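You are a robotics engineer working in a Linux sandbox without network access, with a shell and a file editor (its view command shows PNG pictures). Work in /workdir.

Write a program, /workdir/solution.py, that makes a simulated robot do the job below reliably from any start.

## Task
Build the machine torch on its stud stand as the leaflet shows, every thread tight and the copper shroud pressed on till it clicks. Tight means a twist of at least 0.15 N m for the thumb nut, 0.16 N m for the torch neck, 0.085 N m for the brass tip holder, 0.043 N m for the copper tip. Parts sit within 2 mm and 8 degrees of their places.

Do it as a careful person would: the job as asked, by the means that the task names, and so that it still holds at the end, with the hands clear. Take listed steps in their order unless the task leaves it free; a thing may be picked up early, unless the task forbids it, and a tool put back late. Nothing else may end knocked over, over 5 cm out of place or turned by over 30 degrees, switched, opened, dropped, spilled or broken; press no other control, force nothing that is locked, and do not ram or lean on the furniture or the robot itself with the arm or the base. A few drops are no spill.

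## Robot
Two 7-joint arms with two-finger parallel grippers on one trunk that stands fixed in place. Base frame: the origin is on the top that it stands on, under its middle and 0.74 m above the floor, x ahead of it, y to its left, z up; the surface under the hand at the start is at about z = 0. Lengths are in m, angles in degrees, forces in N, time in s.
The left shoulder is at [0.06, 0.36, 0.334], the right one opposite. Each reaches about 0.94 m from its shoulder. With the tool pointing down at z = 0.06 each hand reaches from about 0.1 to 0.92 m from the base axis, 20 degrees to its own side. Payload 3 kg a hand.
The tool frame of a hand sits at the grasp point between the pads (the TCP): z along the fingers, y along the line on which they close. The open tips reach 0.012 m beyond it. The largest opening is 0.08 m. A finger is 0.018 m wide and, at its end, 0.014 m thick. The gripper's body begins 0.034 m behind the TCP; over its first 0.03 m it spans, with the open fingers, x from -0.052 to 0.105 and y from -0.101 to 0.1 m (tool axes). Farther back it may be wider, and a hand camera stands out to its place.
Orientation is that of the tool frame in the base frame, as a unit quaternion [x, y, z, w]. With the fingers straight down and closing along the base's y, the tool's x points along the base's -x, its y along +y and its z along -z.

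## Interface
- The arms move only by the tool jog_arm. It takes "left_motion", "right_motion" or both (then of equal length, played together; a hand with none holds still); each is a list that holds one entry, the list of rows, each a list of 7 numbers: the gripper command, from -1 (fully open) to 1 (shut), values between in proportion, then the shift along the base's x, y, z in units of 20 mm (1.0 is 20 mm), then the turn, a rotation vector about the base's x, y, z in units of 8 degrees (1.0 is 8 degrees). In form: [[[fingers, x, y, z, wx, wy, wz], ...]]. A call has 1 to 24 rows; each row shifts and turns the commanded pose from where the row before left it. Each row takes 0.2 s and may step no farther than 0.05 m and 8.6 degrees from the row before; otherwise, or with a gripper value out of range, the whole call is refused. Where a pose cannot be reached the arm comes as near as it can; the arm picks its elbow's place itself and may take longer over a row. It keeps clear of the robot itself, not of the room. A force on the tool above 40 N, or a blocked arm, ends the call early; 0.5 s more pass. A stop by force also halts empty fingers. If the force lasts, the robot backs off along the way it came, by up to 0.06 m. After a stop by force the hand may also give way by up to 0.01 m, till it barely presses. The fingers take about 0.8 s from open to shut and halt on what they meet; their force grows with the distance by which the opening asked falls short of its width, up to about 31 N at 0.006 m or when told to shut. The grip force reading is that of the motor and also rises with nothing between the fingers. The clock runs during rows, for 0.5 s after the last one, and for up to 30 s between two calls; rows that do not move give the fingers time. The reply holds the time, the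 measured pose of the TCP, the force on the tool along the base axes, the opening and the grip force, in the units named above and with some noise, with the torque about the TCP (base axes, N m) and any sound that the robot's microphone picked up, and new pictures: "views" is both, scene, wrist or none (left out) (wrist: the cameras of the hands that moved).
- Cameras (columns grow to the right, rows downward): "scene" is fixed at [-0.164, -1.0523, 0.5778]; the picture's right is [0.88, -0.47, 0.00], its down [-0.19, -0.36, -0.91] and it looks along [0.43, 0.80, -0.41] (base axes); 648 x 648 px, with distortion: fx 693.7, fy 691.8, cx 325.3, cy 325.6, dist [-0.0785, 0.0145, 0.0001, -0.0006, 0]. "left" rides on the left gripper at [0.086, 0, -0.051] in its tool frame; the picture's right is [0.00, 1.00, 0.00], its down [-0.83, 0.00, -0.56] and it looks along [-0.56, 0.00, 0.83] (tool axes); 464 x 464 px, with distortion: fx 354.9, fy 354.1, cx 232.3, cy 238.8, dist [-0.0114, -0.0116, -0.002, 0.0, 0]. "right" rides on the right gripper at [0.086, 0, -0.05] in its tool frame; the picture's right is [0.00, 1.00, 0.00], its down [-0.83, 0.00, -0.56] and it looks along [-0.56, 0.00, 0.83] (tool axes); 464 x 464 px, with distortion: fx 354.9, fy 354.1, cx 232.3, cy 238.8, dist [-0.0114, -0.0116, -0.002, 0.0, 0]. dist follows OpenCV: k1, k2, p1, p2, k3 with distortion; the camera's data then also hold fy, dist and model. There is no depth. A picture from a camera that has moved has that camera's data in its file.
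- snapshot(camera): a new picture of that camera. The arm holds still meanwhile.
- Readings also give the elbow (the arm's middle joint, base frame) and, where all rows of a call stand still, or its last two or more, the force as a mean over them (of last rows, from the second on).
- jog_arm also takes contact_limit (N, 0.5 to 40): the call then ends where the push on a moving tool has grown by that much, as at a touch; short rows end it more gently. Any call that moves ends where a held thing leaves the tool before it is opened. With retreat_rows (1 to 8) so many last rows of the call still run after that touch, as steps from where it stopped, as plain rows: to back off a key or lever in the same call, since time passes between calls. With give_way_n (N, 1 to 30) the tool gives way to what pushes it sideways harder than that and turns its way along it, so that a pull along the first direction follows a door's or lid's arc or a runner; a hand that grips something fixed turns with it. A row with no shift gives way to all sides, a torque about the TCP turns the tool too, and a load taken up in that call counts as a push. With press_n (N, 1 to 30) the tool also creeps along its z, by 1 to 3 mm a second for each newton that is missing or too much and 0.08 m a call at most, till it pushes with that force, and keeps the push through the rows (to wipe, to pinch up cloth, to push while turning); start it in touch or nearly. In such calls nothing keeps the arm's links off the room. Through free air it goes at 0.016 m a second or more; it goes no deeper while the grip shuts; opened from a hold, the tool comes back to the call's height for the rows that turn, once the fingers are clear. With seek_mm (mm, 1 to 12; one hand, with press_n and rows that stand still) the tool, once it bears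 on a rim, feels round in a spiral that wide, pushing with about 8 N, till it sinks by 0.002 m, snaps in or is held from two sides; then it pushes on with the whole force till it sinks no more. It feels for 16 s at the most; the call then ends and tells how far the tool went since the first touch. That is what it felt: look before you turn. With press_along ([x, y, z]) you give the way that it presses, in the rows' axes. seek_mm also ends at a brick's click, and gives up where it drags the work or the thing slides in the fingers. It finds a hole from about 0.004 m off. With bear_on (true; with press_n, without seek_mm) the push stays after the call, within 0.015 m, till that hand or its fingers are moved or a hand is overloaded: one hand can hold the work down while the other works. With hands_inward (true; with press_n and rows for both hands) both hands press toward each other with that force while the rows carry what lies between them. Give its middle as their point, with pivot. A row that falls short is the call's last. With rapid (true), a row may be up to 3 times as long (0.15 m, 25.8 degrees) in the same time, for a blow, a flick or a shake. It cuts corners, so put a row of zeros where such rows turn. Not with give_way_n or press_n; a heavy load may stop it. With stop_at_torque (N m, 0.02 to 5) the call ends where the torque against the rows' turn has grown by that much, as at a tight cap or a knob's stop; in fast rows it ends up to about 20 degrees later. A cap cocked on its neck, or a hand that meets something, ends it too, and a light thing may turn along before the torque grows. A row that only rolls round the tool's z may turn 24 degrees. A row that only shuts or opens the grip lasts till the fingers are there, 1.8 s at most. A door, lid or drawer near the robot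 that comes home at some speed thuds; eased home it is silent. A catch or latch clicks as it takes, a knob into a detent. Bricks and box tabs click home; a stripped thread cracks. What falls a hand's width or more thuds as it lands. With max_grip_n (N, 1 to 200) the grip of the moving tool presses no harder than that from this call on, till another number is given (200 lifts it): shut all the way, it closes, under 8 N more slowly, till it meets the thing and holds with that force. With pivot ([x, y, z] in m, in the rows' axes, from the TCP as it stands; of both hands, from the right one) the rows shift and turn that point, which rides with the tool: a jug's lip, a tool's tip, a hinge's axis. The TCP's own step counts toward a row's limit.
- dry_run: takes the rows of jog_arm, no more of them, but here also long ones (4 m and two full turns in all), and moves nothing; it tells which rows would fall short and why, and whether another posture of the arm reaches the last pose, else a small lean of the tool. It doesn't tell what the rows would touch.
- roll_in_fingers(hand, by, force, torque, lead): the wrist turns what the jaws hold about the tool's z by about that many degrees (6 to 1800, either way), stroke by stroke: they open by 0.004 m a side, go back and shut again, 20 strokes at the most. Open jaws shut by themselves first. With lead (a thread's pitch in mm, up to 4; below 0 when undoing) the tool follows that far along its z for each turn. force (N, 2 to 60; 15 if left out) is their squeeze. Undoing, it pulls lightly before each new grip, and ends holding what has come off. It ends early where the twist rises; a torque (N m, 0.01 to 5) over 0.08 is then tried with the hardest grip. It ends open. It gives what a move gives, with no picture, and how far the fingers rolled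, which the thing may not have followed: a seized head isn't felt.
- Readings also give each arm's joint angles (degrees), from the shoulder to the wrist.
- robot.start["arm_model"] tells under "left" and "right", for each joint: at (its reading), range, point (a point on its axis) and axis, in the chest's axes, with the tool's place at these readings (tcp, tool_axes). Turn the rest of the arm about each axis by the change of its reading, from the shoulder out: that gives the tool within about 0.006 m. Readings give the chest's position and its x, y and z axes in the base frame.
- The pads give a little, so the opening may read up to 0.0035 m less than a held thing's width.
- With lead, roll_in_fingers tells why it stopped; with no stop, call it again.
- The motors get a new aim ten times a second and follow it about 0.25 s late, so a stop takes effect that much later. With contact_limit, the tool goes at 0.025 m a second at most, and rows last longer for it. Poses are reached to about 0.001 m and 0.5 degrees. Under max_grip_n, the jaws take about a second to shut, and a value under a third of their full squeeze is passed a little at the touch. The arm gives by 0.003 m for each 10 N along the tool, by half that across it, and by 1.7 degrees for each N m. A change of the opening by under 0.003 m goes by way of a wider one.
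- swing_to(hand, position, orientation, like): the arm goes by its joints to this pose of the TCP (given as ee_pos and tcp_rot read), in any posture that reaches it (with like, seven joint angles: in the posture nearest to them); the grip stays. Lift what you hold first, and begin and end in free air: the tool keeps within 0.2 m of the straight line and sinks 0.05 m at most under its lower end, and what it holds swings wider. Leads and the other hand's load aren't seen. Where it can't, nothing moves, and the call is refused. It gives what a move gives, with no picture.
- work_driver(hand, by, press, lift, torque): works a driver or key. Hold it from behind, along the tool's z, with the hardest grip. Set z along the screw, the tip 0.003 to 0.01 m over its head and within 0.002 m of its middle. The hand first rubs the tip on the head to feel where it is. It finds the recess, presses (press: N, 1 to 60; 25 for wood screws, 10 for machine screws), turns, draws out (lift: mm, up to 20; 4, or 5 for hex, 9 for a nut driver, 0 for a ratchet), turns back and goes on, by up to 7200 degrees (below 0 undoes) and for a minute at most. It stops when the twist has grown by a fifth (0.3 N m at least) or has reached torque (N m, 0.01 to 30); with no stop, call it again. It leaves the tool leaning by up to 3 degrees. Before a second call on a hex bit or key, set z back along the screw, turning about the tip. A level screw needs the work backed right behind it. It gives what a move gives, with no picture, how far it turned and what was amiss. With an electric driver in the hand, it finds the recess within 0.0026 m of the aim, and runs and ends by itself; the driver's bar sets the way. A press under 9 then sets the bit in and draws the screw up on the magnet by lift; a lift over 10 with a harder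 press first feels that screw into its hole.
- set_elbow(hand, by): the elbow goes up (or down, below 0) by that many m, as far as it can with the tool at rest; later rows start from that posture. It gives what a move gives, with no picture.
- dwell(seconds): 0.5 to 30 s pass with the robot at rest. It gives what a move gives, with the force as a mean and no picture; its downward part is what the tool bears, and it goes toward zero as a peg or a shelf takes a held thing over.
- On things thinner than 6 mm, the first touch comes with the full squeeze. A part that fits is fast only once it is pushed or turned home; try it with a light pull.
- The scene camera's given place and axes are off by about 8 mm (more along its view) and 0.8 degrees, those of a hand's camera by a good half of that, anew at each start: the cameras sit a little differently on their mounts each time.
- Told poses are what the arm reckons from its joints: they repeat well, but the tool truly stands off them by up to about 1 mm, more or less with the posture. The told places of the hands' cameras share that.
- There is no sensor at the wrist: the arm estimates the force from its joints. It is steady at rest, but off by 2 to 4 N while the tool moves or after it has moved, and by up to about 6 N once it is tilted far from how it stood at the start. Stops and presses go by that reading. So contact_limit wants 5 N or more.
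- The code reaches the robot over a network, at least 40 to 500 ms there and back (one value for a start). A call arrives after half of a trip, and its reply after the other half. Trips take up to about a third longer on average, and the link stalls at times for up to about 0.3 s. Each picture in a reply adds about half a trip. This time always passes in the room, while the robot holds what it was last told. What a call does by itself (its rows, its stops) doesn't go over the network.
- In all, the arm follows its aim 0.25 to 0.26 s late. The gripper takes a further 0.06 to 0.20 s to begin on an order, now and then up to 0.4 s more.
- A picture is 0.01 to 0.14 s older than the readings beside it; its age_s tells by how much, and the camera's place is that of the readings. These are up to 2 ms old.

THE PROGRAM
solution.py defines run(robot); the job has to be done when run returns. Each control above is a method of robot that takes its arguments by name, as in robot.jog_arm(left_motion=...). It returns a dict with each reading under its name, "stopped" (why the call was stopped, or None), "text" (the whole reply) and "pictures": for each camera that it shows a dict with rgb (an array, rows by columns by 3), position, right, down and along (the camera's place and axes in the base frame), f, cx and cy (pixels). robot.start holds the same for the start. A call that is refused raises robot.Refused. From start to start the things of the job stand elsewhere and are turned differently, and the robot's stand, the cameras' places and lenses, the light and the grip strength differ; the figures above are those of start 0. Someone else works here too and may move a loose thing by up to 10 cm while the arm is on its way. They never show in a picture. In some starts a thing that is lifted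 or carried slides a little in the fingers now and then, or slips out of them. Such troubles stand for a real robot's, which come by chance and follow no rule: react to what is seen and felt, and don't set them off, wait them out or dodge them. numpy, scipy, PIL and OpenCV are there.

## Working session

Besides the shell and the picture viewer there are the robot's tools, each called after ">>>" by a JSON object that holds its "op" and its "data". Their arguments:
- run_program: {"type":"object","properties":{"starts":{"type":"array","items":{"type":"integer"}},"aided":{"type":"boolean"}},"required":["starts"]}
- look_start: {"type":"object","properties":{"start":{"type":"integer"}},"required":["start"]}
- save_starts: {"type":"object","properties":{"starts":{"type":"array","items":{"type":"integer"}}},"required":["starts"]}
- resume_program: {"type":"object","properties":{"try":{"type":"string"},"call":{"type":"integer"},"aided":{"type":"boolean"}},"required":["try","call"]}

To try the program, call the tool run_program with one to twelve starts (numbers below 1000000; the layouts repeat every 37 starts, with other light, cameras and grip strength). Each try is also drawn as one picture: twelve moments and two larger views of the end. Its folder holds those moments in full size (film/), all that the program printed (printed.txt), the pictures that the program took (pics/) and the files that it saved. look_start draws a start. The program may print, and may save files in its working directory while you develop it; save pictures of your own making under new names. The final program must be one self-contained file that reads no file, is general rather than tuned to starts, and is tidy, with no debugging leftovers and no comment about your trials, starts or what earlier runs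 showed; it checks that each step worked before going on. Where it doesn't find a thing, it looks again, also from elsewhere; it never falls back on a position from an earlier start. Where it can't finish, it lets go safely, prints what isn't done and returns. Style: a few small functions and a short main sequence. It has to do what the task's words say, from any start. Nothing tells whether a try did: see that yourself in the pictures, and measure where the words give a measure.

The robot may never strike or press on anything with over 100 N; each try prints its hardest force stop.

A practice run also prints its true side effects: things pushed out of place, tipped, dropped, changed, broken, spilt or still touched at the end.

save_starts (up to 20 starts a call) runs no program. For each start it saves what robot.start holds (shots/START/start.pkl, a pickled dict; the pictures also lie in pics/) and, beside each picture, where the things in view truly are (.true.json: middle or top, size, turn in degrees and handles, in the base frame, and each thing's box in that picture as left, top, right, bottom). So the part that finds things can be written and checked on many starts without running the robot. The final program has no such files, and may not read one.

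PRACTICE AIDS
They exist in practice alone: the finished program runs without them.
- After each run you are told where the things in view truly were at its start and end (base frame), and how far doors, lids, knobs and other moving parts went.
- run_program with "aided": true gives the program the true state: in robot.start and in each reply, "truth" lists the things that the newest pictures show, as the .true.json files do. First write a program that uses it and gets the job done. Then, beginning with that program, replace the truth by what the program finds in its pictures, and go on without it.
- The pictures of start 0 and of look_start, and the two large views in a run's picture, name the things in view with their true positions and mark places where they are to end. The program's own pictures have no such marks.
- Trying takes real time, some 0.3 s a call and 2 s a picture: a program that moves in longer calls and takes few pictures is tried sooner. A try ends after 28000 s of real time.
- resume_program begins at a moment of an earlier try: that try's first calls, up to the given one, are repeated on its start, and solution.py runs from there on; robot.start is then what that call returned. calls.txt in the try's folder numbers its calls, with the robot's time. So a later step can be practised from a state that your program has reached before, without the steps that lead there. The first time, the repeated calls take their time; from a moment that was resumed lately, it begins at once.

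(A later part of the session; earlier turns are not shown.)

View /tmp/scene0.png

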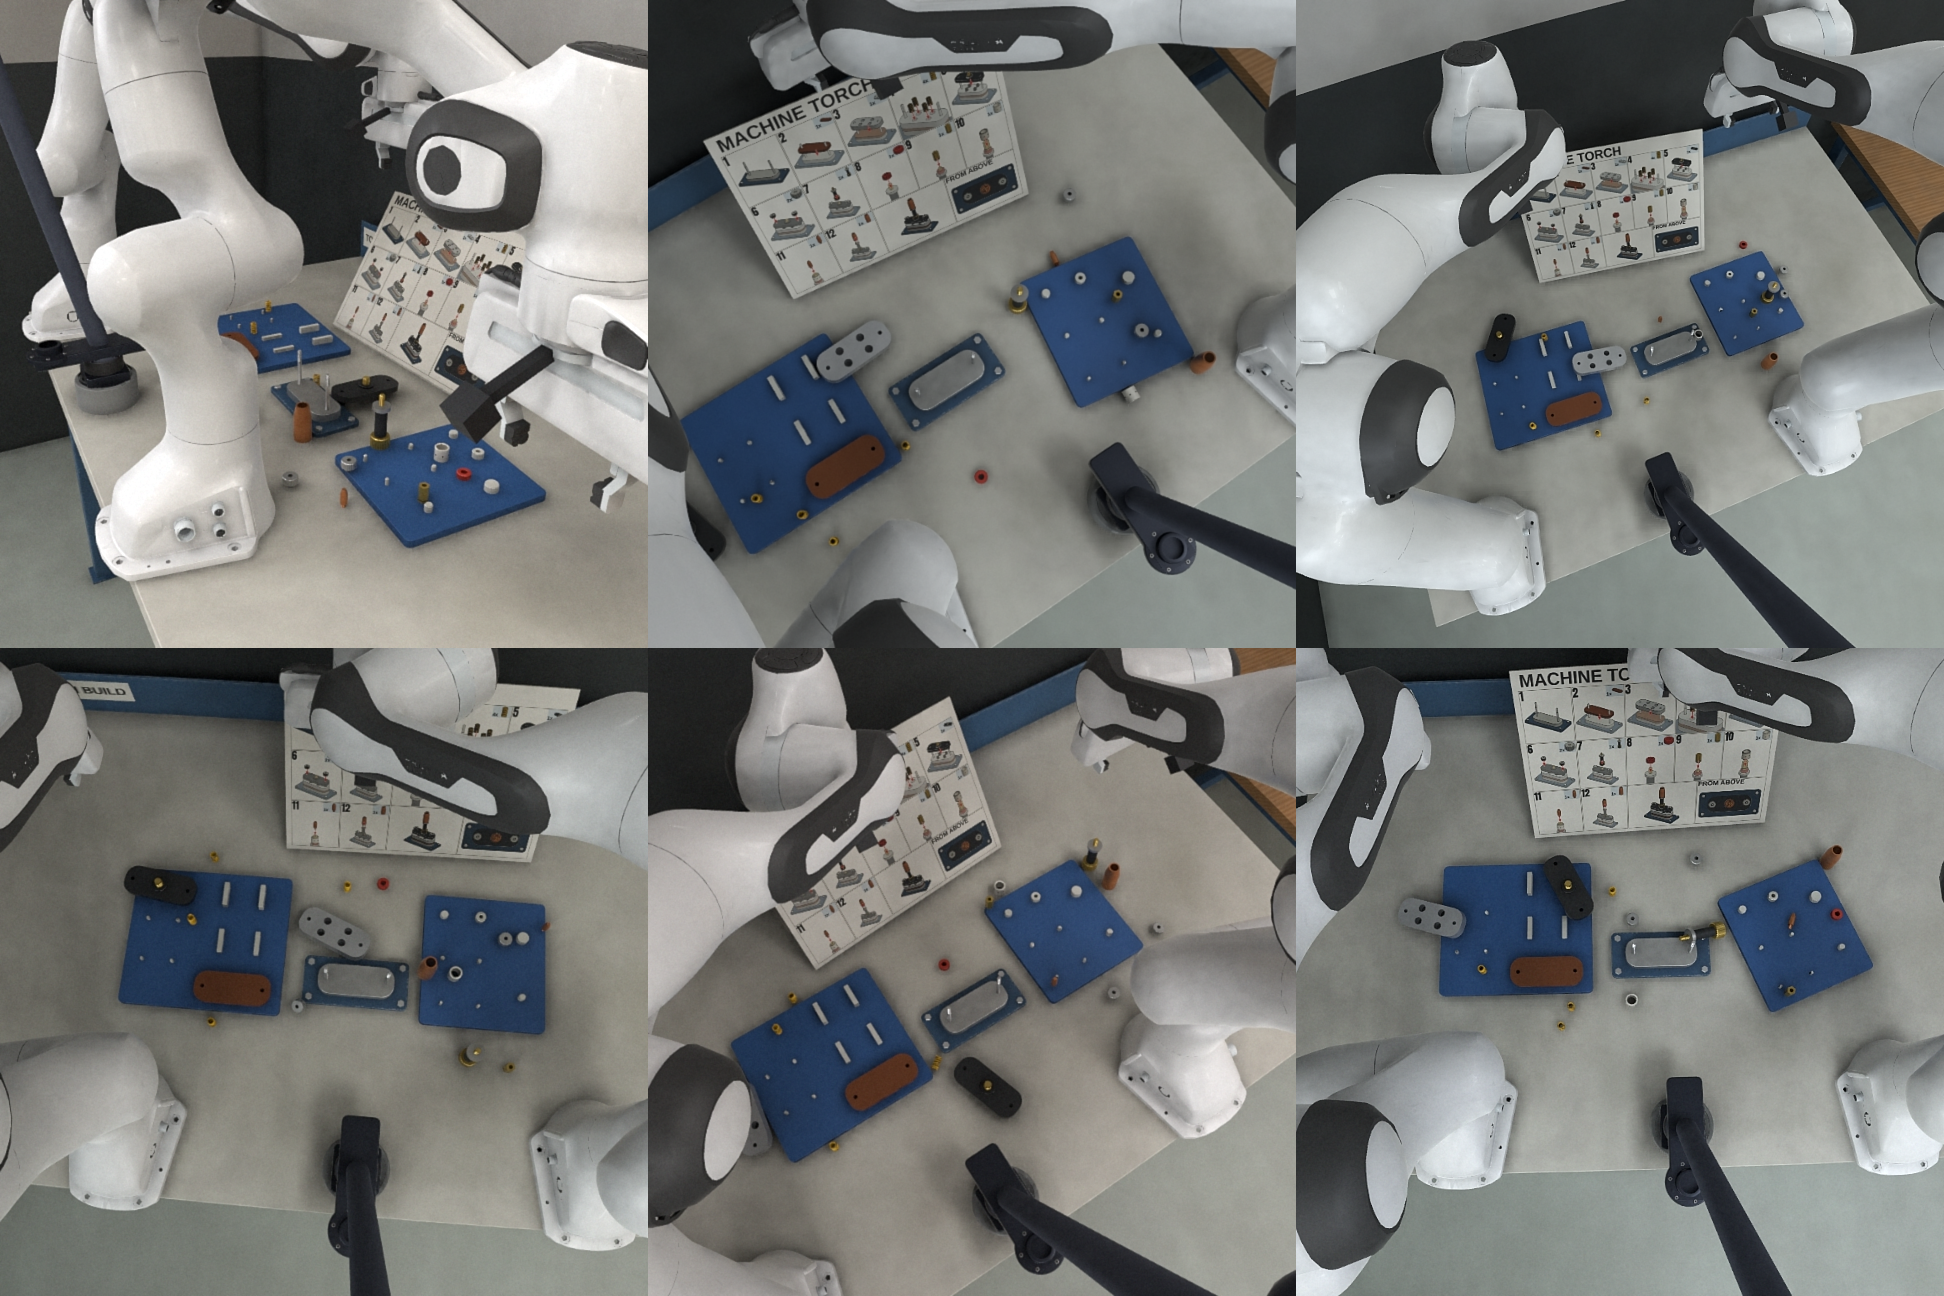

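>>> {"op": "save_starts", "data": {"starts": [12,13,14,15,16,17,18,19,20,21,22,23,24,25,26,27,28,29,30,31]}}

```text
shots/12: start.pkl, pics/000_scene.true.json, pics/000_right.true.json, pics/000_left.true.json
shots/13: start.pkl, pics/000_scene.true.json, pics/000_right.true.json, pics/000_left.true.json
shots/14: start.pkl, pics/000_scene.true.json, pics/000_right.true.json, pics/000_left.true.json
shots/15: start.pkl, pics/000_scene.true.json, pics/000_right.true.json, pics/000_left.true.json
shots/16: start.pkl, pics/000_scene.true.json, pics/000_right.true.json, pics/000_left.true.json
shots/17: start.pkl, pics/000_scene.true.json, pics/000_right.true.json, pics/000_left.true.json
shots/18: start.pkl, pics/000_scene.true.json, pics/000_right.true.json, pics/000_left.true.json
shots/19: start.pkl, pics/000_scene.true.json, pics/000_right.true.json, pics/000_left.true.json
shots/20: start.pkl, pics/000_scene.true.json, pics/000_right.true.json, pics/000_left.true.json
shots/21: start.pkl, pics/000_scene.true.json, pics/000_right.true.json, pics/000_left.true.json
shots/22: start.pkl, pics/000_scene.true.json, pics/000_right.true.json, pics/000_left.true.json
shots/23: start.pkl, pics/000_scene.true.json, pics/000_right.true.json, pics/000_left.true.json
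shots/24: start.pkl, pics/000_scene.true.json, pics/000_right.true.json, pics/000_left.true.json
shots/25: start.pkl, pics/000_scene.true.json, pics/000_right.true.json, pics/000_left.true.json
shots/26: start.pkl, pics/000_scene.true.json, pics/000_right.true.json, pics/000_left.true.json
shots/27: start.pkl, pics/000_scene.true.json, pics/000_right.true.json, pics/000_left.true.json
start 28: the simulator could not run this start; take another
shots/29: start.pkl, pics/000_scene.true.json, pics/000_right.true.json, pics/000_left.true.json
shots/30: start.pkl, pics/000_scene.true.json, pics/000_right.true.json, pics/000_left.true.json
shots/31: start.pkl, pics/000_scene.true.json, pics/000_right.true.json, pics/000_left.true.json
```

>>> {"op": "save_starts", "data": {"starts": [32,33,34,35,36,37,38,39,74,75]}}

```text
shots/32: start.pkl, pics/000_scene.true.json, pics/000_right.true.json, pics/000_left.true.json
shots/33: start.pkl, pics/000_scene.true.json, pics/000_right.true.json, pics/000_left.true.json
shots/34: start.pkl, pics/000_scene.true.json, pics/000_right.true.json, pics/000_left.true.json
shots/35: start.pkl, pics/000_scene.true.json, pics/000_right.true.json, pics/000_left.true.json
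shots/36: start.pkl, pics/000_scene.true.json, pics/000_right.true.json, pics/000_left.true.json
shots/37: start.pkl, pics/000_scene.true.json, pics/000_right.true.json, pics/000_left.true.json
shots/38: start.pkl, pics/000_scene.true.json, pics/000_right.true.json, pics/000_left.true.json
shots/39: start.pkl, pics/000_scene.true.json, pics/000_right.true.json, pics/000_left.true.json
shots/74: start.pkl, pics/000_scene.true.json, pics/000_right.true.json, pics/000_left.true.json
shots/75: start.pkl, pics/000_scene.true.json, pics/000_right.true.json, pics/000_left.true.json
```

```bash
cd /workdir; cat > /tmp/m2.py <<'E'
import json,pickle,glob,sys,os,collections
import numpy as np
S=sorted(int(x) for x in os.listdir('shots'))
allp=collections.defaultdict(list)
names=set()
for s in S:
    seen={}
    for cam in ('scene','left','right'):
        for t in json.load(open(f'shots/{s}/pics/000_{cam}.true.json'))['things']:
            seen[(t['name'],tuple(t['centre']))]=t
    odd=[f"{t['name']}:{t['tilt']}(z{t['centre'][2]})" for t in seen.values() if t['tilt']>0]
    n=sum(t['name'] not in('leaflet','blue plate board') and 'board' not in t['name'] for t in seen.values())
    print(s,n,', '.join(odd))
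    for t in seen.values():
        names.add(t['name']); allp[t['name']].append(t['centre']+[t['yaw'],t['tilt']])
for k,v in allp.items():
    v=np.array(v); print(k,len(v),v.min(0),v.max(0))
E
python3 /tmp/m2.py
```

```text
0 13 neck plate:4(z0.023)
1 15 spring housing:8(z0.017), gas diffuser:90(z0.01), copper tip:90(z0.005)
2 15 spring housing:10(z0.019), neck plate:7(z0.026)
3 15 spring housing:6(z0.012), thumb nut:43(z0.01)
4 15 spring housing:12(z0.014), die spring:90(z0.006)
5 15 spring housing:12(z0.019), neck plate:2(z0.032), torch neck:70(z0.028), copper tip:90(z0.017)
6 15 spring housing:13(z0.017), neck plate:1(z0.032), copper shroud:90(z0.013)
7 15 copper shroud:90(z0.014)
8 15 spring housing:8(z0.012), gas diffuser:90(z0.01), thumb nut:90(z0.011)
9 15 spring housing:17(z0.016)
10 15 torch neck:91(z0.014)
11 15 neck plate:13(z0.026), copper tip:90(z0.005)
12 15 spring housing:21(z0.016)
13 15 spring housing:16(z0.022), copper tip:90(z0.013)
14 15 neck plate:1(z0.032), copper shroud:90(z0.013)
15 13 
16 15 die spring:90(z0.006), neck plate:7(z0.026)
17 15 thumb nut:48(z0.01)
18 14 neck plate:3(z0.031)
19 15 die spring:90(z0.006), neck plate:1(z0.032), gas diffuser:90(z0.01)
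20 15 neck plate:7(z0.026), thumb nut:90(z0.011)
21 15 spring housing:8(z0.016), neck plate:4(z0.031), thumb nut:90(z0.011)
22 14 spring housing:12(z0.027), neck plate:7(z0.026)
23 15 spring housing:1(z0.028), neck plate:7(z0.026), thumb nut:90(z0.011)
24 15 
25 14 
26 15 spring housing:6(z0.014), torch neck:91(z0.014), copper shroud:90(z0.013)
27 15 spring housing:12(z0.026), neck plate:34(z0.02)
29 15 spring housing:6(z0.014), thumb nut:90(z0.011)
30 15 spring housing:8(z0.016), neck plate:16(z0.02)
31 15 thumb nut:180(z0.008), torch neck:91(z0.014)
32 15 spring housing:9(z0.017)
33 15 die spring:90(z0.006), thumb nut:90(z0.011), thumb nut:180(z0.008), copper shroud:64(z0.025)
34 14 neck plate:7(z0.026), thumb nut:33(z0.01), torch neck:71(z0.027), copper shroud:90(z0.014)
35 14 spring housing:7(z0.015), gas diffuser:90(z0.01), thumb nut:180(z0.008), torch neck:91(z0.014), copper tip:90(z0.005)
36 15 insulator ring:62(z0.01), gas diffuser:90(z0.01)
37 15 die spring:90(z0.006), neck plate:4(z0.023)
38 14 spring housing:8(z0.017), gas diffuser:90(z0.01), copper tip:90(z0.005)
39 15 spring housing:10(z0.019), neck plate:7(z0.026)
74 13 die spring:90(z0.006), neck plate:4(z0.023)
75 15 spring housing:8(z0.017), gas diffuser:90(z0.01), copper tip:90(z0.005)
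insulating plate 40 [ 1.76e-01  1.50e-02  2.30e-02 -9.90e+01  0.00e+00] [ 2.70e-01  4.06e-01  2.30e-02 -8.10e+01  0.00e+00]
die spring 158 [ 1.11e-01 -1.66e-01  6.00e-03 -1.79e+02  0.00e+00] [5.11e-01 6.28e-01 2.40e-02 1.77e+02 9.00e+01]
neck plate 41 [ 1.62e-01 -1.96e-01  1.90e-02 -1.62e+02  0.00e+00] [4.89e-01 5.65e-01 3.20e-02 1.74e+02 3.40e+01]
insulator ring 40 [ 9.60e-02 -5.54e-01  5.00e-03 -1.78e+02  0.00e+00] [4.79e-01 2.54e-01 1.70e-02 1.75e+02 6.20e+01]
gas diffuser 41 [ 1.19e-01 -5.01e-01  1.00e-02 -1.68e+02  0.00e+00] [4.65e-01 1.77e-01 2.20e-02 1.66e+02 9.00e+01]
thumb nut 80 [ 9.70e-02 -5.26e-01  8.00e-03 -1.76e+02  0.00e+00] [4.71e-01 1.38e-01 2.00e-02 1.78e+02 1.80e+02]
torch neck 41 [ 1.27e-01 -4.93e-01  1.40e-02 -1.78e+02  0.00e+00] [4.48e-01 2.52e-01 5.50e-02 1.77e+02 9.10e+01]
brass tip holder 41 [ 1.24e-01 -5.05e-01  1.20e-02 -1.77e+02  0.00e+00] [4.88e-01 2.94e-01 2.40e-02 1.77e+02 0.00e+00]
copper tip 41 [ 1.68e-01 -4.75e-01  5.00e-03 -1.62e+02  0.00e+00] [4.79e-01 1.82e-01 2.70e-02 1.74e+02 9.00e+01]
copper shroud 41 [ 9.80e-02 -5.00e-01  1.30e-02 -1.79e+02  0.00e+00] [4.74e-01 1.60e-01 4.10e-02 1.77e+02 9.00e+01]
leaflet 40 [   0.547   -0.265    0.133 -102.       0.   ] [  0.636   0.12    0.133 -82.      0.   ]
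blue plate board 8 [ 3.27e-01  9.70e-02  1.30e-02 -9.30e+01  0.00e+00] [ 3.46e-01  3.69e-01  1.30e-02 -8.80e+01  0.00e+00]
spring housing 39 [ 1.60e-01 -1.18e-01  8.00e-03 -1.69e+02  0.00e+00] [5.03e-01 5.50e-01 2.80e-02 1.67e+02 2.10e+01]
blue neck board 3 [ 2.96e-01 -4.35e-01  1.10e-02 -9.30e+01  0.00e+00] [ 3.49e-01 -2.78e-01  1.10e-02 -8.70e+01  0.00e+00]
```

```bash
mkdir -p /workdir/dev; cd /workdir; cat > dev/lib0.py <<'E'
import numpy as np, math, pickle, os, sys, time
from scipy.spatial.transform import Rotation as Rot
def Rz(d): return Rot.from_euler('z',d,degrees=True).as_matrix()
def Ry(d): return Rot.from_euler('y',d,degrees=True).as_matrix()
def Rx(d): return Rot.from_euler('x',d,degrees=True).as_matrix()
DOWN=np.diag([-1.,1,-1])
class Bot:
    def __init__(s,robot):
        s.r=robot; s.last=robot.start; s.grip={'left':-1,'right':-1}; s.log=[]
    def pose(s,h):
        return np.array(s.last[h+'_ee_pos']), Rot.from_quat(s.last[h+'_tcp_rot']).as_matrix()
    def rows(s,h,p,R,step=0.04,ang=8):
        p0,R0=s.pose(h)
        d=np.array(p)-p0; w=Rot.from_matrix(R@R0.T).as_rotvec(degrees=True)
        n=max(1,math.ceil(np.linalg.norm(d)/step),math.ceil(np.linalg.norm(w)/ang))
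        return [[s.grip[h],*map(float,d/n/0.02),*map(float,w/n/8)]]*n
    def take(s,r,show=True,h=None):
        s.last=r
        if show:
            print('  '+' | '.join(l for l in r['text'].split('\n') if not l.startswith(('chest','left_' if h=='right' else 'right_' if h=='left' else 'zzz')) and 'elbow' not in l)[:900])
        if r.get('pictures'): s.log.append(r)
        return r
    def go(s,h,p,R=None,step=0.04,ang=8,show=True,**kw):
        if R is None: R=s.pose(h)[1]
        rows=s.rows(h,p,R,step,ang)
        for i in range(0,len(rows),24):
            r=s.r.jog_arm(**{h+'_motion':[rows[i:i+24]]},**kw)
            s.last=r
            if r['stopped']: break
        return s.take(r,show,h)
    def fingers(s,h,g,n=1,**kw):
        s.grip[h]=g
        return s.take(s.r.jog_arm(**{h+'_motion':[[[g,0,0,0,0,0,0]]*n]},**kw),True,h)
    def snap(s,c):
        r=s.r.snapshot(camera=c); s.log.append(r); return r
    def save(s): pickle.dump(s.log,open('log.pkl','wb'))
E
cat > dev/e1.py <<'E'
def run(robot):
    print(os.getcwd(), os.path.exists('/workdir/dev'), os.cpu_count(), [a for a in dir(robot) if a[0]!='_'])
    b=Bot(robot)
    print(robot.start.get('truth'))
    t=time.time()
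    r=b.go('left',[0.40,0.40,0.30],DOWN,views='wrist'); print(r.keys(), time.time()-t); print(r['text'])
    r=b.go('right',[0.40,-0.20,0.30],DOWN,views='wrist')
    print(robot.dry_run(left_motion=[b.rows('left',[0.18,0.385,0.02],DOWN,1,90)]))
    print(robot.dry_run(left_motion=[b.rows('left',[0.25,0.385,0.02],DOWN,1,90)])['text'])
    b.go('right',[0.36,-0.15,0.15],DOWN,views='wrist')
    b.go('right',[0.34,0.1,0.13],DOWN,views='wrist')
    b.go('right',[0.30,0.1,0.13],DOWN@Ry(-20),views='wrist')
    b.go('left',[0.40,0.35,0.12],DOWN,views='wrist')
    b.go('left',[0.35,0.50,0.10],DOWN,views='both')
    print(b.last.get('truth'))
    b.save()
E
cat dev/lib0.py dev/e1.py > solution.py
```

```text
(no output)
```

>>> {"op": "run_program", "data": {"starts": [1], "aided": true}}

```text
start 1: the program ran to its end; ended at 14 s after 9 calls; force stops 0; side effects: none; picture: runs/004_start1/film.png
truly, at the start (base frame, m): insulating plate middle [0.26, 0.315, 0.023], turned -90.0 degrees; spring housing middle [0.405, 0.216, 0.017], turned 95.0 degrees; die spring middle [0.178, 0.385, 0.012], turned -13.0 degrees; die spring middle [0.29, 0.448, 0.024], turned 131.0 degrees; die spring middle [0.24, 0.225, 0.012], turned -36.0 degrees; die spring middle [0.234, 0.403, 0.024], turned -129.0 degrees; neck plate middle [0.307, 0.556, 0.019], turned -162.0 degrees; insulator ring middle [0.14, 0.155, 0.005], turned 168.0 degrees; gas diffuser middle [0.119, -0.104, 0.01], turned 84.0 degrees; thumb nut middle [0.444, -0.216, 0.008], turned -176.0 degrees; thumb nut middle [0.191, -0.173, 0.02], turned 116.0 degrees; torch neck middle [0.334, -0.039, 0.043], turned 6.0 degrees; brass tip holder middle [0.257, -0.173, 0.024], turned -139.0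 degrees; copper tip middle [0.365, -0.133, 0.005], turned -102.0 degrees; copper shroud middle [0.098, -0.221, 0.029], turned 8.0 degrees; leaflet middle [0.605, 0.034, 0.133], turned -97.0 degrees
truly, at the end (base frame, m): insulating plate middle [0.26, 0.315, 0.023], turned -90.0 degrees; spring housing middle [0.405, 0.216, 0.017], turned 95.0 degrees; die spring middle [0.178, 0.385, 0.012], turned -13.0 degrees; die spring middle [0.29, 0.448, 0.024], turned 131.0 degrees; die spring middle [0.24, 0.225, 0.012], turned -36.0 degrees; die spring middle [0.234, 0.403, 0.024], turned -129.0 degrees; neck plate middle [0.307, 0.556, 0.019], turned -162.0 degrees; insulator ring middle [0.14, 0.155, 0.005], turned 168.0 degrees; gas diffuser middle [0.119, -0.104, 0.01], turned 84.0 degrees; thumb nut middle [0.444, -0.216, 0.008], turned -176.0 degrees; torch neck middle [0.334, -0.039, 0.043], turned 6.0 degrees; brass tip holder middle [0.257, -0.173, 0.024], turned -139.0 degrees; copper tip middle [0.365, -0.133, 0.005], turned -102.0 degrees; copper shroud middle [0.098, -0.221, 0.029], turned 8.0 degrees; blue plate board middle [0.342, 0.369, 0.013], turned -90.0 degrees; blue neck board middle [0.238, -0.141, 0.011], turned -99.0 degrees
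0.07, 0.24, -0.06] | left_finger_gap: 0.08 | left_grasp_force: 0.0 | left_joint angles: [-22.7, -5.1, -3.4, 169.9, -0.5, 15.2, -25.7] | left joints allow a turn about the tool's z of: [190.0, -150.0]
[{'name': 'insulating plate', 'centre': [0.26, 0.315, 0.023], 'size': [0.122, 0.05, 0.008], 'yaw': -90.0, 'tilt': 0, 'foot_top_z': [0.019, 0.027]}, {'name': 'spring housing', 'centre': [0.405, 0.216, 0.017], 'size': [0.122, 0.05, 0.016], 'yaw': 95.0, 'tilt': 8, 'foot_top_z': [0.0, 0.034]}, {'name': 'die spring', 'centre': [0.178, 0.385, 0.012], 'size': [0.012, 0.012, 0.024], 'yaw': -13.0, 'tilt': 0, 'foot_top_z': [0.0, 0.024]}, {'name': 'die spring', 'centre': [0.29, 0.448, 0.024], 'size': [0.012, 0.012, 0.024], 'yaw': 131.0, 'tilt': 0, 'foot_top_z': [0.012, 0.036]}, {'name': 'die spring', 'centre': [0.24, 0.225, 0.012], 'size': [0.012, 0.012, 0.024], 'yaw': -36.0, 'tilt': 0, 'foot_top_z': [0.0, 0.024]}, {'name': 'die spring', 'centre': [0.234, 0.403, 0.024], 'size': [0.012, 0.012, 0.024], 'yaw': -129.0, 'tilt': 0, 'foot_top_z': [0.012, 0.036]}, {'name': 'neck plate', 'centre': [0.307, 0.556, 0.019], 'size': [0.122, 0.05, 0.038], 'yaw': -162.0, 'tilt': 0, 'foot_top_z': [0.0, 0.038]}, {'name': 'insulator ring', 'centre': [0.14, 0.155, 0.005], 'size': [0.02, 0.02, 0.009], 'yaw': 168.0, 'tilt': 0, 'foot_top_z': [0.0, 0.009]}, {'name': 'gas diffuser', 'centre': [0.119, -0.104, 0.01], 'size': [0.021, 0.021, 0.02], 'yaw': 84.0, 'tilt': 90, 'foot_top_z': [-0.001, 0.022]}, {'name': 'thumb nut', 'centre': [0.444, -0.216, 0.008], 'size': [0.022, 0.022, 0.015], 'yaw': -176.0, 'tilt': 0, 'foot_top_z': [0.0, 0.015]}, {'name': 'torch neck', 'centre': [0.334, -0.039, 0.043], 'size': [0.029, 0.029, 0.085], 'yaw': 6.0, 'tilt': 0, 'foot_top_z': [0.0, 0.085]}, {'name': 'brass tip holder', 'centre':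 [0.257, -0.173, 0.024], 'size': [0.014, 0.014, 0.024], 'yaw': -139.0, 'tilt': 0, 'foot_top_z': [0.012, 0.036]}, {'name': 'copper tip', 'centre': [0.365, -0.133, 0.005], 'size': [0.01, 0.01, 0.029], 'yaw': -102.0, 'tilt': 90, 'foot_top_z': [-0.001, 0.011]}, {'name': 'copper shroud', 'centre': [0.098, -0.221, 0.029], 'size': [0.027, 0.027, 0.058], 'yaw': 8.0, 'tilt': 0, 'foot_top_z': [0.0, 0.058]}, {'name': 'blue plate board', 'centre': [0.342, 0.369, 0.013], 'size': [0.262, 0.235, 0.025], 'yaw': -90.0, 'tilt': 0, 'foot_top_z': [0.0, 0.025]}, {'name': 'blue neck board', 'centre': [0.238, -0.141, 0.011], 'size': [0.202, 0.22, 0.022], 'yaw': -99.0, 'tilt': 0, 'foot_top_z': [0.0, 0.022]}]
```

```bash
cd /workdir; ls -R runs/004_start1; cut -c1-1100 runs/004_start1/printed.txt | head -60; cat runs/004_start1/calls.txt | cut -c1-300
```

```text
runs/004_start1:
calls.txt
film
film.png
log.pkl
pics
printed.txt
solution.py

runs/004_start1/film:
00_0s.png
01_0s.png
02_6s.png
03_6s.png
04_6s.png
05_12s.png
06_12s.png
07_14s.png
08_14s.png
09_14s.png
10_14s.png
11_14s.png

runs/004_start1/pics:
000_left.json
000_left.png
000_right.json
000_right.png
000_scene.json
000_scene.png
001_left.json
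001_left.png
002_right.json
002_right.png
005_right.json
005_right.png
007_right.json
007_right.png
008_right.json
008_right.png
009_left.json
009_left.png
011_left.json
011_left.png
011_scene.json
011_scene.png
/workdir/runs/004_start1 True 2 ['Refused', 'start']
[{'name': 'insulating plate', 'centre': [0.26, 0.315, 0.023], 'size': [0.122, 0.05, 0.008], 'yaw': -90.0, 'tilt': 0, 'foot_top_z': [0.019, 0.027]}, {'name': 'spring housing', 'centre': [0.405, 0.216, 0.017], 'size': [0.122, 0.05, 0.016], 'yaw': 95.0, 'tilt': 8, 'foot_top_z': [0.0, 0.034]}, {'name': 'die spring', 'centre': [0.178, 0.385, 0.012], 'size': [0.012, 0.012, 0.024], 'yaw': -13.0, 'tilt': 0, 'foot_top_z': [0.0, 0.024]}, {'name': 'die spring', 'centre': [0.29, 0.448, 0.024], 'size': [0.012, 0.012, 0.024], 'yaw': 131.0, 'tilt': 0, 'foot_top_z': [0.012, 0.036]}, {'name': 'die spring', 'centre': [0.24, 0.225, 0.012], 'size': [0.012, 0.012, 0.024], 'yaw': -36.0, 'tilt': 0, 'foot_top_z': [0.0, 0.024]}, {'name': 'die spring', 'centre': [0.234, 0.403, 0.024], 'size': [0.012, 0.012, 0.024], 'yaw': -129.0, 'tilt': 0, 'foot_top_z': [0.012, 0.036]}, {'name': 'neck plate', 'centre': [0.307, 0.556, 0.019], 'size': [0.122, 0.05, 0.038], 'yaw': -162.0, 'tilt': 0, 'foot_top_z': [0.0, 0.038]}, {'name': 'insulator ring', 'centre': [0.14, 0.155, 0.005], 'size': [0.02, 0.02, 0.009], 'yaw': 168.0,
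  time_s: 1.4 | left_ee_pos: [0.3997, 0.3998, 0.3] | left_tcp_rot: [-0.001, 1.0, 0.002, 0.0] | left_wrist_force: [1.3, 0.7, -0.1] | left_moment: [-0.16, 0.27, -0.13] | left_finger_gap: 0.08 | left_grasp_force: 0.1 | left_joint angles: [-12.9, -35.6, 6.2, 157.2, 4.1, 58.2, -9.9] | left joints allow a turn about the tool's z of: [260.0, -180.0]
dict_keys(['stopped', 'text', 'time_s', 'left_ee_pos', 'left_tcp_rot', 'left_wrist_force', 'left_moment', 'left_finger_gap', 'left_grasp_force', 'left_joint angles', 'left_elbow', 'right_ee_pos', 'right_tcp_rot', 'right_wrist_force', 'right_moment', 'right_finger_gap', 'right_grasp_force', 'right_joint angles', 'right_elbow', "left joints allow a turn about the tool's z of", 'chest position', 'chest axes', 'truth', 'pictures']) 1.708066463470459
time_s: 1.4
left_ee_pos: [0.3997, 0.3998, 0.3]
left_tcp_rot: [-0.001, 1.0, 0.002, 0.0]
left_wrist_force: [1.3, 0.7, -0.1]
left_moment: [-0.16, 0.27, -0.13]
left_finger_gap: 0.08
left_grasp_force: 0.1
left_joint angles: [-12.9, -35.6, 6.2, 157.2, 4.1, 58.2, -9.9]
left_elbow: [-0.0521, 0.325, 0.6391]
right_ee_pos: [0.6066, 0.0329, 0.3675]
right_tcp_rot: [0.0, 1.0, 0.0, -0.001]
right_wrist_force: [0.0, -0.3, 0.6]
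right_moment: [0.11, -0.04, 0.02]
right_finger_gap: 0.08
right_grasp_force: 0.1
right_joint angles: [31.8, 21.8, 4.8, 83.7, -1.8, 74.7, 36.7]
right_elbow: [0.2209, -0.2521, 0.597]
left joints allow a turn about the tool's z of: [260.0, -180.0]
chest position: [0.0001, -0.0, 0.3341]
chest axes: [[1.0, 0.0, 0.0], [0.0, 1.0, 0.0], [0.0, 0.0, 1.0]]
  time_s: 4.0 | right_ee_pos: [0.4006, -0.2, 0.2999] | right_tcp_rot: [0.0, 1.0, 0.0, 0.0] | right_wrist_force: [-0.9, 2.0, 0.5] | right_moment: [-0.12, 0.06, -0.26] | right_finger_gap: 0.08 | right_grasp_force: 0.1 | right_joint angles: [25.2, -28.3, 0.0, 152.0, 0.0, 56.3, 25.1] | right joints allow a turn about the tool's z of: [130.0, -280.0]
{'stopped': None, 'text': "left hand would fall short: row 1 (row 1: the arm would meet the robot's body; short by 0.226 m and 0.0 degrees; no clear posture reaches the last pose from here)", 'left hand would fall short': "row 1 (row 1: the arm would meet the robot's body; short by 0.226 m and 0.0 degrees; no clear posture reaches the last pose from here)", 'truth': [{'name': 'insulating plate', 'centre': [0.26, 0.315, 0.023], 'size': [0.122, 0.05, 0.008], 'yaw': -90.0, 'tilt': 0, 'foot_top_z': [0.019, 0.027]}, {'name': 'spring housing', 'centre': [0.405, 0.216, 0.017], 'size': [0.122, 0.05, 0.016], 'yaw': 95.0, 'tilt': 8, 'foot_top_z': [0.0, 0.034]}, {'name': 'die spring', 'centre': [0.178, 0.385, 0.012], 'size': [0.012, 0.012, 0.024], 'yaw': -13.0, 'tilt': 0, 'foot_top_z': [0.0, 0.024]}, {'name': 'die spring', 'centre': [0.29, 0.448, 0.024], 'size': [0.012, 0.012, 0.024], 'yaw': 131.0, 'tilt': 0, 'foot_top_z': [0.012, 0.036]}, {'name': 'die spring', 'centre': [0.24, 0.225, 0.012], 'size': [0.012, 0.012, 0.024], 'yaw': -36.0, 'tilt': 0, 'foot_top_z': [0.0, 0.024]}, {'name': 'die spr
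left hand would fall short: row 1 (row 1: the arm would meet the robot's body; short by 0.155 m and 0.0 degrees; no clear posture reaches the last pose from here; it does with the tool turned by [-11.0, 11.0, 0.0] degrees about the base axes)
  time_s: 6.4 | right_ee_pos: [0.3596, -0.1499, 0.1505] | right_tcp_rot: [0.0, 1.0, -0.001, -0.001] | right_wrist_force: [0.1, 0.5, 1.2] | right_moment: [0.03, 0.14, -0.28] | right_finger_gap: 0.08 | right_grasp_force: 0.1 | right_joint angles: [28.5, -9.9, 7.1, 162.2, 2.5, 27.8, 33.3] | right joints allow a turn about the tool's z of: [90.0, -250.0]
  time_s: 8.8 | right_ee_pos: [0.3401, 0.1007, 0.1298] | right_tcp_rot: [0.0, 1.0, 0.0, 0.001] | right_wrist_force: [-0.1, 0.6, 1.7] | right_moment: [-0.03, 0.17, -0.2] | right_finger_gap: 0.08 | right_grasp_force: 0.0 | right_joint angles: [41.5, 17.7, 16.8, 129.6, -9.3, 33.6, 65.3] | right joints allow a turn about the tool's z of: [60.0, -310.0]
  time_s: 10.3 | right_ee_pos: [0.2995, 0.0994, 0.131] | right_tcp_rot: [0.0, 0.985, 0.001, 0.175] | right_wrist_force: [1.3, 0.9, -0.2] | right_moment: [-0.1, 0.25, -0.18] | right_finger_gap: 0.08 | right_grasp_force: 0.0 | right_joint angles: [58.4, 13.4, 5.2, 136.5, -44.4, 27.8, 102.6] | right joints allow a turn about the tool's z of: [20.0, -320.0]
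  time_s: 12.2 | left_ee_pos: [0.4002, 0.3493, 0.1199] | left_tcp_rot: [-0.001, 1.0, 0.001, -0.001] | left_wrist_force: [0.5, 0.7, -0.8] | left_moment: [-0.1, 0.06, -0.1] | left_finger_gap: 0.08 | left_grasp_force: 0.0 | left_joint angles: [-10.1, -7.6, 13.3, 166.9, 4.7, 20.7, -1.3] | left joints allow a turn about the tool's z of: [220.0, -160.0]
  time_s: 14.0 | left_ee_pos: [0.3496, 0.5006, 0.1002] | left_tcp_rot: [0.001, 1.0, -0.002, 0.0] | left_wrist_force: [1.3, -1.6, -1.2] | left_moment: [0.07, 0.24, -0.06] | left_finger_gap: 0.08 | left_grasp_force: 0.0 | left_joint angles: [-22.7, -5.1, -3.4, 169.9, -0.5, 15.2, -25.7] | left joints allow a turn about the tool's z of: [190.0, -150.0]
[{'name': 'insulating plate', 'centre': [0.26, 0.315, 0.023], 'size': [0.122, 0.05, 0.008], 'yaw': -90.0, 'tilt': 0, 'foot_top_z': [0.019, 0.027]}, {'name': 'spring housing', 'centre': [0.405, 0.216, 0.017], 'size': [0.122, 0.05, 0.016], 'yaw': 95.0, 'tilt': 8, 'foot_top_z': [0.0, 0.034]}, {'name': 'die spring', 'centre': [0.178, 0.385, 0.012], 'size': [0.012, 0.012, 0.024], 'yaw': -13.0, 'tilt': 0, 'foot_top_z': [0.0, 0.024]}, {'name': 'die spring', 'centre': [0.29, 0.448, 0.024], 'size': [0.012, 0.012, 0.024], 'yaw': 131.0, 'tilt': 0, 'foot_top_z': [0.012, 0.036]}, {'name': 'die spring', 'centre': [0.24, 0.225, 0.012], 'size': [0.012, 0.012, 0.024], 'yaw': -36.0, 'tilt': 0, 'foot_top_z': [0.0, 0.024]}, {'name': 'die spring', 'centre': [0.234, 0.403, 0.024], 'size': [0.012, 0.012, 0.024], 'yaw': -129.0, 'tilt': 0, 'foot_top_z': [0.012, 0.036]}, {'name': 'neck plate', 'centre': [0.307, 0.556, 0.019], 'size': [0.122, 0.05, 0.038], 'yaw': -162.0, 'tilt': 0, 'foot_top_z': [0.0, 0.038]}, {'name': 'insulator ring', 'centre': [0.14, 0.155, 0.005], 'size': [0.02, 0.02, 0.009], 'yaw': 168.0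,
1 1.4 s jog_arm
2 4.0 s jog_arm
3 4.4 s dry_run
4 4.6 s dry_run
5 6.4 s jog_arm
6 8.8 s jog_arm
7 10.3 s jog_arm
8 12.2 s jog_arm
9 14.0 s jog_arm
```

```bash
cd /workdir; cat > dev/mont.py <<'E'
import sys
from PIL import Image, ImageDraw
# mont.py out cols scale files...
out,cols,sc=sys.argv[1],int(sys.argv[2]),float(sys.argv[3]); fs=sys.argv[4:]
ims=[Image.open(f).convert('RGB') for f in fs]
w=int(ims[0].width*sc); h=int(ims[0].height*sc)
W=Image.new('RGB',(w*cols,h*((len(ims)+cols-1)//cols)))
for i,(f,m) in enumerate(zip(fs,ims)):
    m=m.resize((w,h),Image.LANCZOS); ImageDraw.Draw(m).text((3,3),f.split('/')[-1],fill=(255,255,0)); W.paste(m,(i%cols*w,i//cols*h))
W.save(out)
E
cd runs/004_start1/pics; python3 /workdir/dev/mont.py /tmp/a.png 3 1.3 001_left.png 002_right.png 005_right.png 007_right.png 009_left.png 011_left.png
```

```text
(no output)
```

View /tmp/a.png

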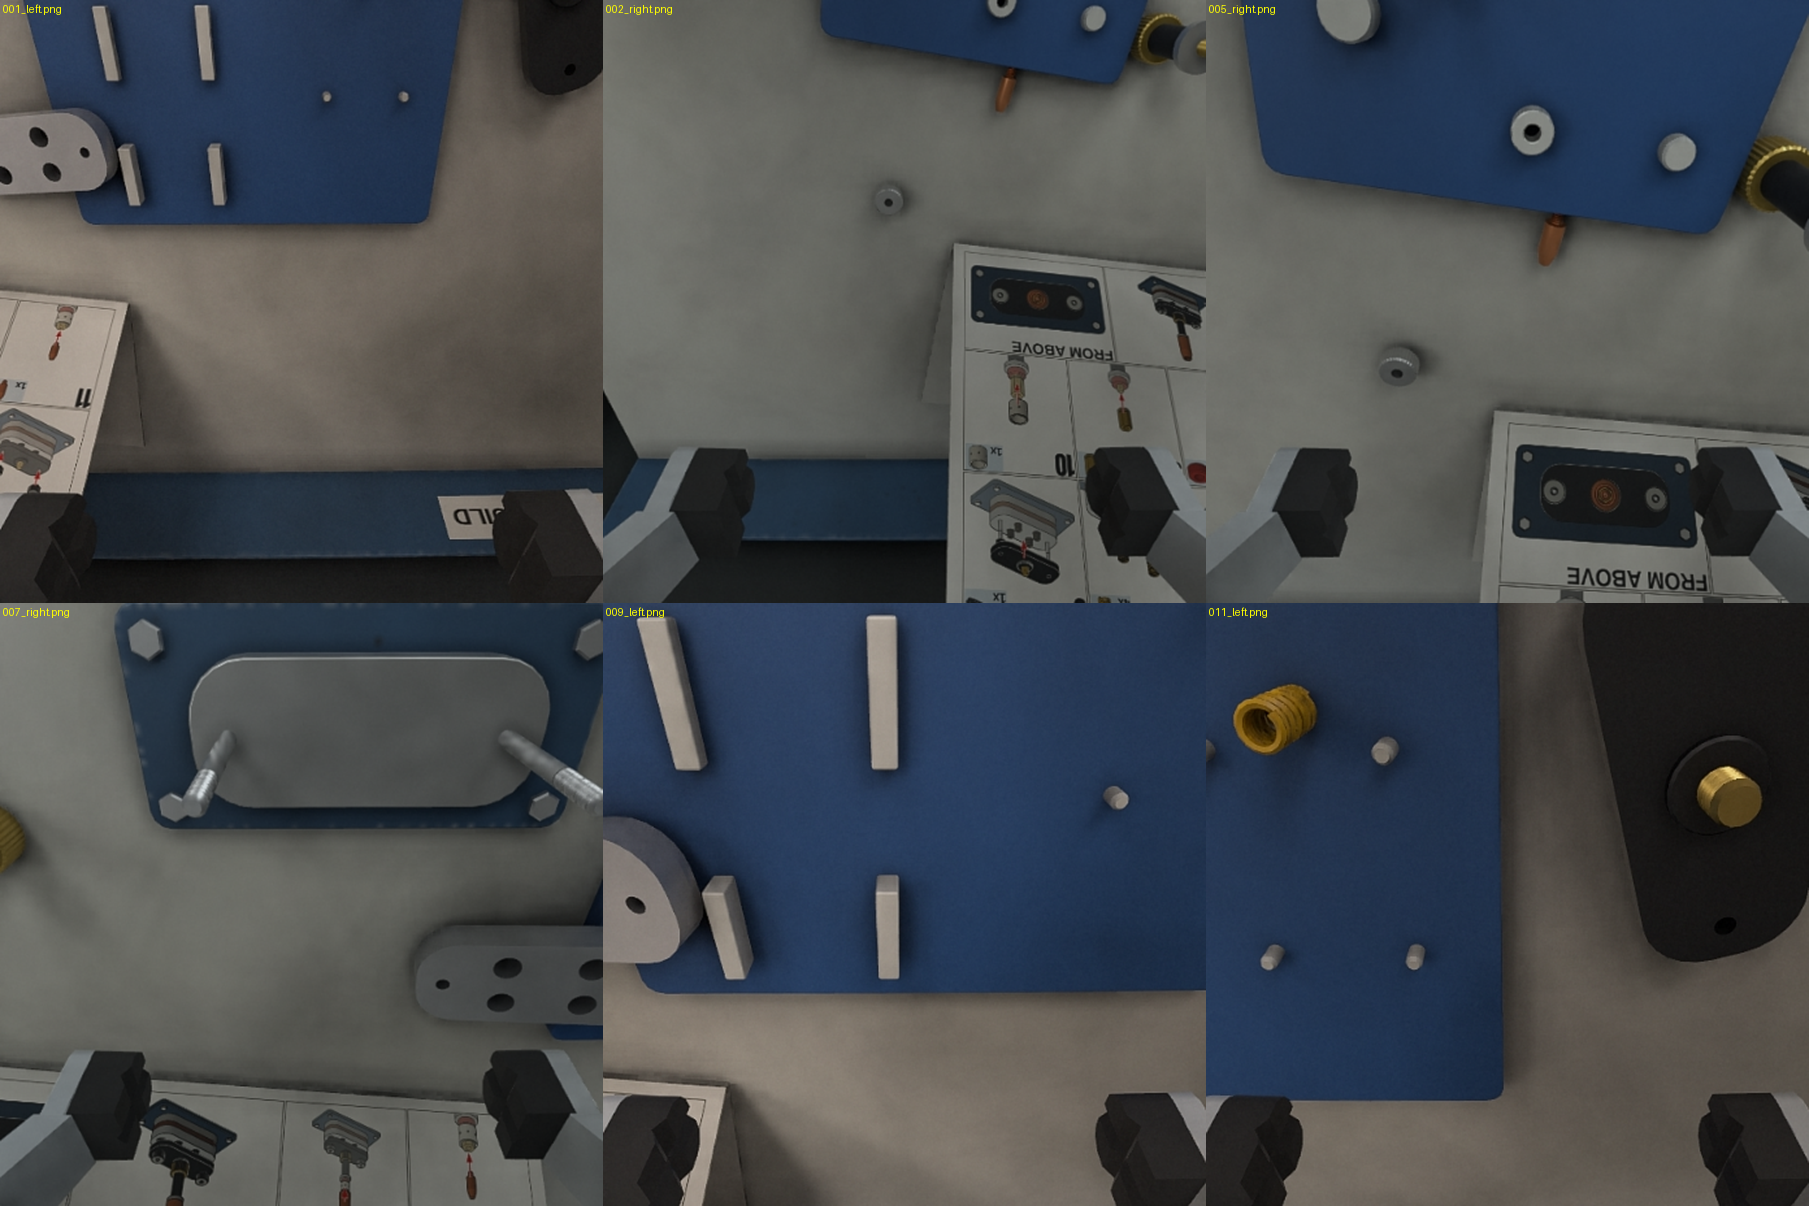

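```bash
cd /workdir; cat > /tmp/m3.py <<'E'
import json,pickle,os
import numpy as np
from scipy.spatial.transform import Rotation as Rot
np.set_printoptions(precision=3,suppress=True,linewidth=200)
S=sorted(int(x) for x in os.listdir('shots'))
for s in S[:26]+S[-5:]:
    d=pickle.load(open(f'shots/{s}/start.pkl','rb'))
    o=f'{s:2d} '
    for h in ('left','right'):
        c=d['pictures'][h]; R=Rot.from_quat(d[h+'_tcp_rot']).as_matrix()
        o+=f"{R.T@(np.array(c['position'])-d[h+'_ee_pos'])} {R.T@c['along']} f{c['f']:.0f} k{c['dist'][0]:.2f} {c['rgb'].shape[0]}| "
    c=d['pictures']['scene']
    print(o,np.array(c['position']).round(2),int(c['f']), np.array(d['arm_model']['left']['point'][0])[:2])
E
python3 /tmp/m3.py
```

```text
 0 [ 0.087  0.    -0.05 ] [-0.561  0.001  0.828] f355 k-0.01 464| [ 0.086 -0.    -0.05 ] [-0.562  0.001  0.827] f355 k-0.01 464|  [-0.16 -1.05  0.58] 693 [0.06 0.36]
 1 [ 0.086  0.    -0.05 ] [-0.563  0.001  0.827] f355 k-0.01 464| [ 0.086 -0.    -0.05 ] [-0.564 -0.     0.826] f355 k-0.01 464|  [0.08 0.2  1.1 ] 720 [0.06 0.36]
 2 [ 0.086  0.    -0.05 ] [-0.563 -0.     0.826] f355 k-0.01 464| [ 0.086  0.    -0.05 ] [-0.563  0.001  0.827] f355 k-0.01 464|  [-0.    0.08  1.02] 467 [0.06 0.36]
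 3 [ 0.087 -0.001 -0.049] [-0.562 -0.001  0.827] f355 k-0.01 464| [ 0.086 -0.    -0.05 ] [-0.563 -0.001  0.827] f355 k-0.01 464|  [0.03 0.05 1.04] 664 [0.06 0.36]
 4 [ 0.086  0.    -0.05 ] [-0.563 -0.001  0.826] f355 k-0.01 464| [ 0.086  0.    -0.05 ] [-0.563  0.     0.827] f355 k-0.01 464|  [-0.04  0.07  1.06] 657 [0.06 0.36]
 5 [ 0.086 -0.001 -0.05 ] [-0.563 -0.     0.826] f355 k-0.01 464| [ 0.086 -0.    -0.05 ] [-0.564  0.     0.826] f355 k-0.01 464|  [0.03 0.11 1.07] 630 [0.06 0.36]
 6 [ 0.086  0.001 -0.05 ] [-0.563  0.     0.827] f355 k-0.01 464| [ 0.086  0.    -0.05 ] [-0.562  0.001  0.827] f355 k-0.01 464|  [0.16 0.85 0.36] 633 [0.06 0.36]
 7 [ 0.086 -0.    -0.05 ] [-0.561 -0.     0.828] f355 k-0.01 464| [ 0.086 -0.    -0.05 ] [-0.562 -0.     0.827] f355 k-0.01 464|  [-0.19  0.02  1.38] 792 [0.06 0.36]
 8 [ 0.087  0.    -0.05 ] [-0.565 -0.001  0.825] f355 k-0.01 464| [ 0.087 -0.    -0.051] [-0.564  0.     0.826] f355 k-0.01 464|  [ 0.08 -0.85  0.72] 670 [0.06 0.36]
 9 [ 0.087 -0.    -0.05 ] [-0.565 -0.     0.825] f355 k-0.01 464| [ 0.086 -0.001 -0.05 ] [-0.564 -0.001  0.826] f355 k-0.01 464|  [ 0.09 -1.01  0.42] 743 [0.06 0.36]
10 [ 0.086  0.001 -0.05 ] [-0.562 -0.     0.827] f355 k-0.01 464| [ 0.086  0.    -0.05 ] [-0.562 -0.001  0.827] f355 k-0.01 464|  [-0.07  0.08  1.03] 626 [0.06 0.36]
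11 [ 0.087 -0.    -0.05 ] [-0.561 -0.001  0.828] f355 k-0.01 464| [ 0.086 -0.001 -0.05 ] [-0.562 -0.     0.827] f355 k-0.01 464|  [ 0.12 -0.91  0.44] 703 [0.06 0.36]
12 [ 0.087 -0.    -0.05 ] [-0.564  0.001  0.826] f355 k-0.01 464| [ 0.086 -0.001 -0.05 ] [-0.562  0.     0.827] f355 k-0.01 464|  [ 0.06 -0.02  1.09] 601 [0.06 0.36]
13 [ 0.087 -0.    -0.05 ] [-0.561  0.003  0.828] f355 k-0.01 464| [ 0.086 -0.001 -0.05 ] [-0.562  0.002  0.827] f355 k-0.01 464|  [0.19 0.76 0.67] 606 [0.06 0.36]
14 [ 0.087 -0.001 -0.05 ] [-0.562 -0.001  0.827] f355 k-0.01 464| [ 0.086 -0.    -0.05 ] [-0.563 -0.001  0.826] f355 k-0.01 464|  [-0.2  -0.07  1.36] 788 [0.06 0.36]
15 [ 0.086 -0.    -0.05 ] [-0.561 -0.002  0.828] f355 k-0.01 464| [ 0.086 -0.    -0.05 ] [-0.56  -0.002  0.828] f355 k-0.01 464|  [-0.14 -1.27  0.7 ] 792 [0.06 0.36]
16 [ 0.086  0.    -0.05 ] [-0.563  0.001  0.826] f355 k-0.01 464| [ 0.086  0.    -0.05 ] [-0.563  0.002  0.827] f355 k-0.01 464|  [ 0.05 -0.76  0.73] 669 [0.06 0.36]
17 [ 0.086 -0.    -0.05 ] [-0.562 -0.     0.827] f355 k-0.01 464| [ 0.086 -0.    -0.05 ] [-0.563 -0.001  0.827] f355 k-0.01 464|  [0.   0.17 1.08] 669 [0.06 0.36]
18 [ 0.086 -0.    -0.05 ] [-0.561 -0.002  0.828] f355 k-0.01 464| [ 0.086 -0.    -0.051] [-0.561 -0.002  0.828] f355 k-0.01 464|  [-0.04  0.1   1.13] 610 [0.06 0.36]
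19 [ 0.086  0.    -0.05 ] [-0.562 -0.001  0.827] f355 k-0.01 464| [ 0.086  0.001 -0.05 ] [-0.562 -0.001  0.827] f355 k-0.01 464|  [ 0.08 -0.08  1.03] 638 [0.06 0.36]
20 [ 0.086 -0.001 -0.05 ] [-0.561 -0.     0.828] f355 k-0.01 464| [ 0.086 -0.    -0.05 ] [-0.561 -0.     0.828] f355 k-0.01 464|  [-0.14 -0.27  0.88] 627 [0.06 0.36]
21 [ 0.086 -0.    -0.05 ] [-0.562  0.001  0.827] f355 k-0.01 464| [ 0.086 -0.    -0.05 ] [-0.562  0.002  0.827] f355 k-0.01 464|  [0.02 0.1  1.05] 640 [0.06 0.36]
22 [ 0.086 -0.    -0.05 ] [-0.562 -0.001  0.827] f355 k-0.01 464| [ 0.086 -0.    -0.05 ] [-0.562 -0.001  0.827] f355 k-0.01 464|  [ 0.04 -0.19  1.05] 645 [0.06 0.36]
23 [ 0.086  0.    -0.05 ] [-0.561  0.     0.828] f355 k-0.01 464| [ 0.087  0.    -0.05 ] [-0.562 -0.     0.827] f355 k-0.01 464|  [0.02 0.11 1.04] 694 [0.06 0.36]
24 [ 0.086 -0.001 -0.05 ] [-0.562  0.001  0.827] f355 k-0.01 464| [ 0.086  0.    -0.05 ] [-0.562 -0.     0.827] f355 k-0.01 464|  [0.   0.01 1.  ] 621 [0.06 0.36]
25 [ 0.087  0.001 -0.05 ] [-0.563  0.     0.826] f355 k-0.01 464| [ 0.087  0.    -0.05 ] [-0.563  0.     0.826] f355 k-0.01 464|  [-0.12  0.22  1.35] 792 [0.06 0.36]
37 [ 0.086 -0.    -0.05 ] [-0.562  0.001  0.827] f355 k-0.01 464| [ 0.086 -0.    -0.051] [-0.561  0.     0.828] f355 k-0.01 464|  [-0.02  0.08  1.01] 608 [0.06 0.36]
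38 [ 0.087 -0.    -0.05 ] [-0.562 -0.     0.827] f355 k-0.01 464| [ 0.086 -0.    -0.05 ] [-0.562  0.001  0.827] f355 k-0.01 464|  [0.02 0.21 1.08] 626 [0.06 0.36]
39 [ 0.087 -0.001 -0.05 ] [-0.561 -0.001  0.828] f355 k-0.01 464| [ 0.086 -0.    -0.05 ] [-0.562 -0.001  0.827] f355 k-0.01 464|  [0.25 0.75 0.44] 694 [0.06 0.36]
74 [ 0.086  0.    -0.05 ] [-0.562  0.001  0.827] f355 k-0.01 464| [ 0.086  0.    -0.05 ] [-0.561  0.     0.828] f355 k-0.01 464|  [-0.07 -0.62  0.79] 697 [0.06 0.36]
75 [ 0.086 -0.    -0.05 ] [-0.563 -0.002  0.827] f355 k-0.01 464| [ 0.086 -0.    -0.05 ] [-0.561 -0.002  0.828] f355 k-0.01 464|  [0.14 1.02 0.55] 650 [0.06 0.36]
```

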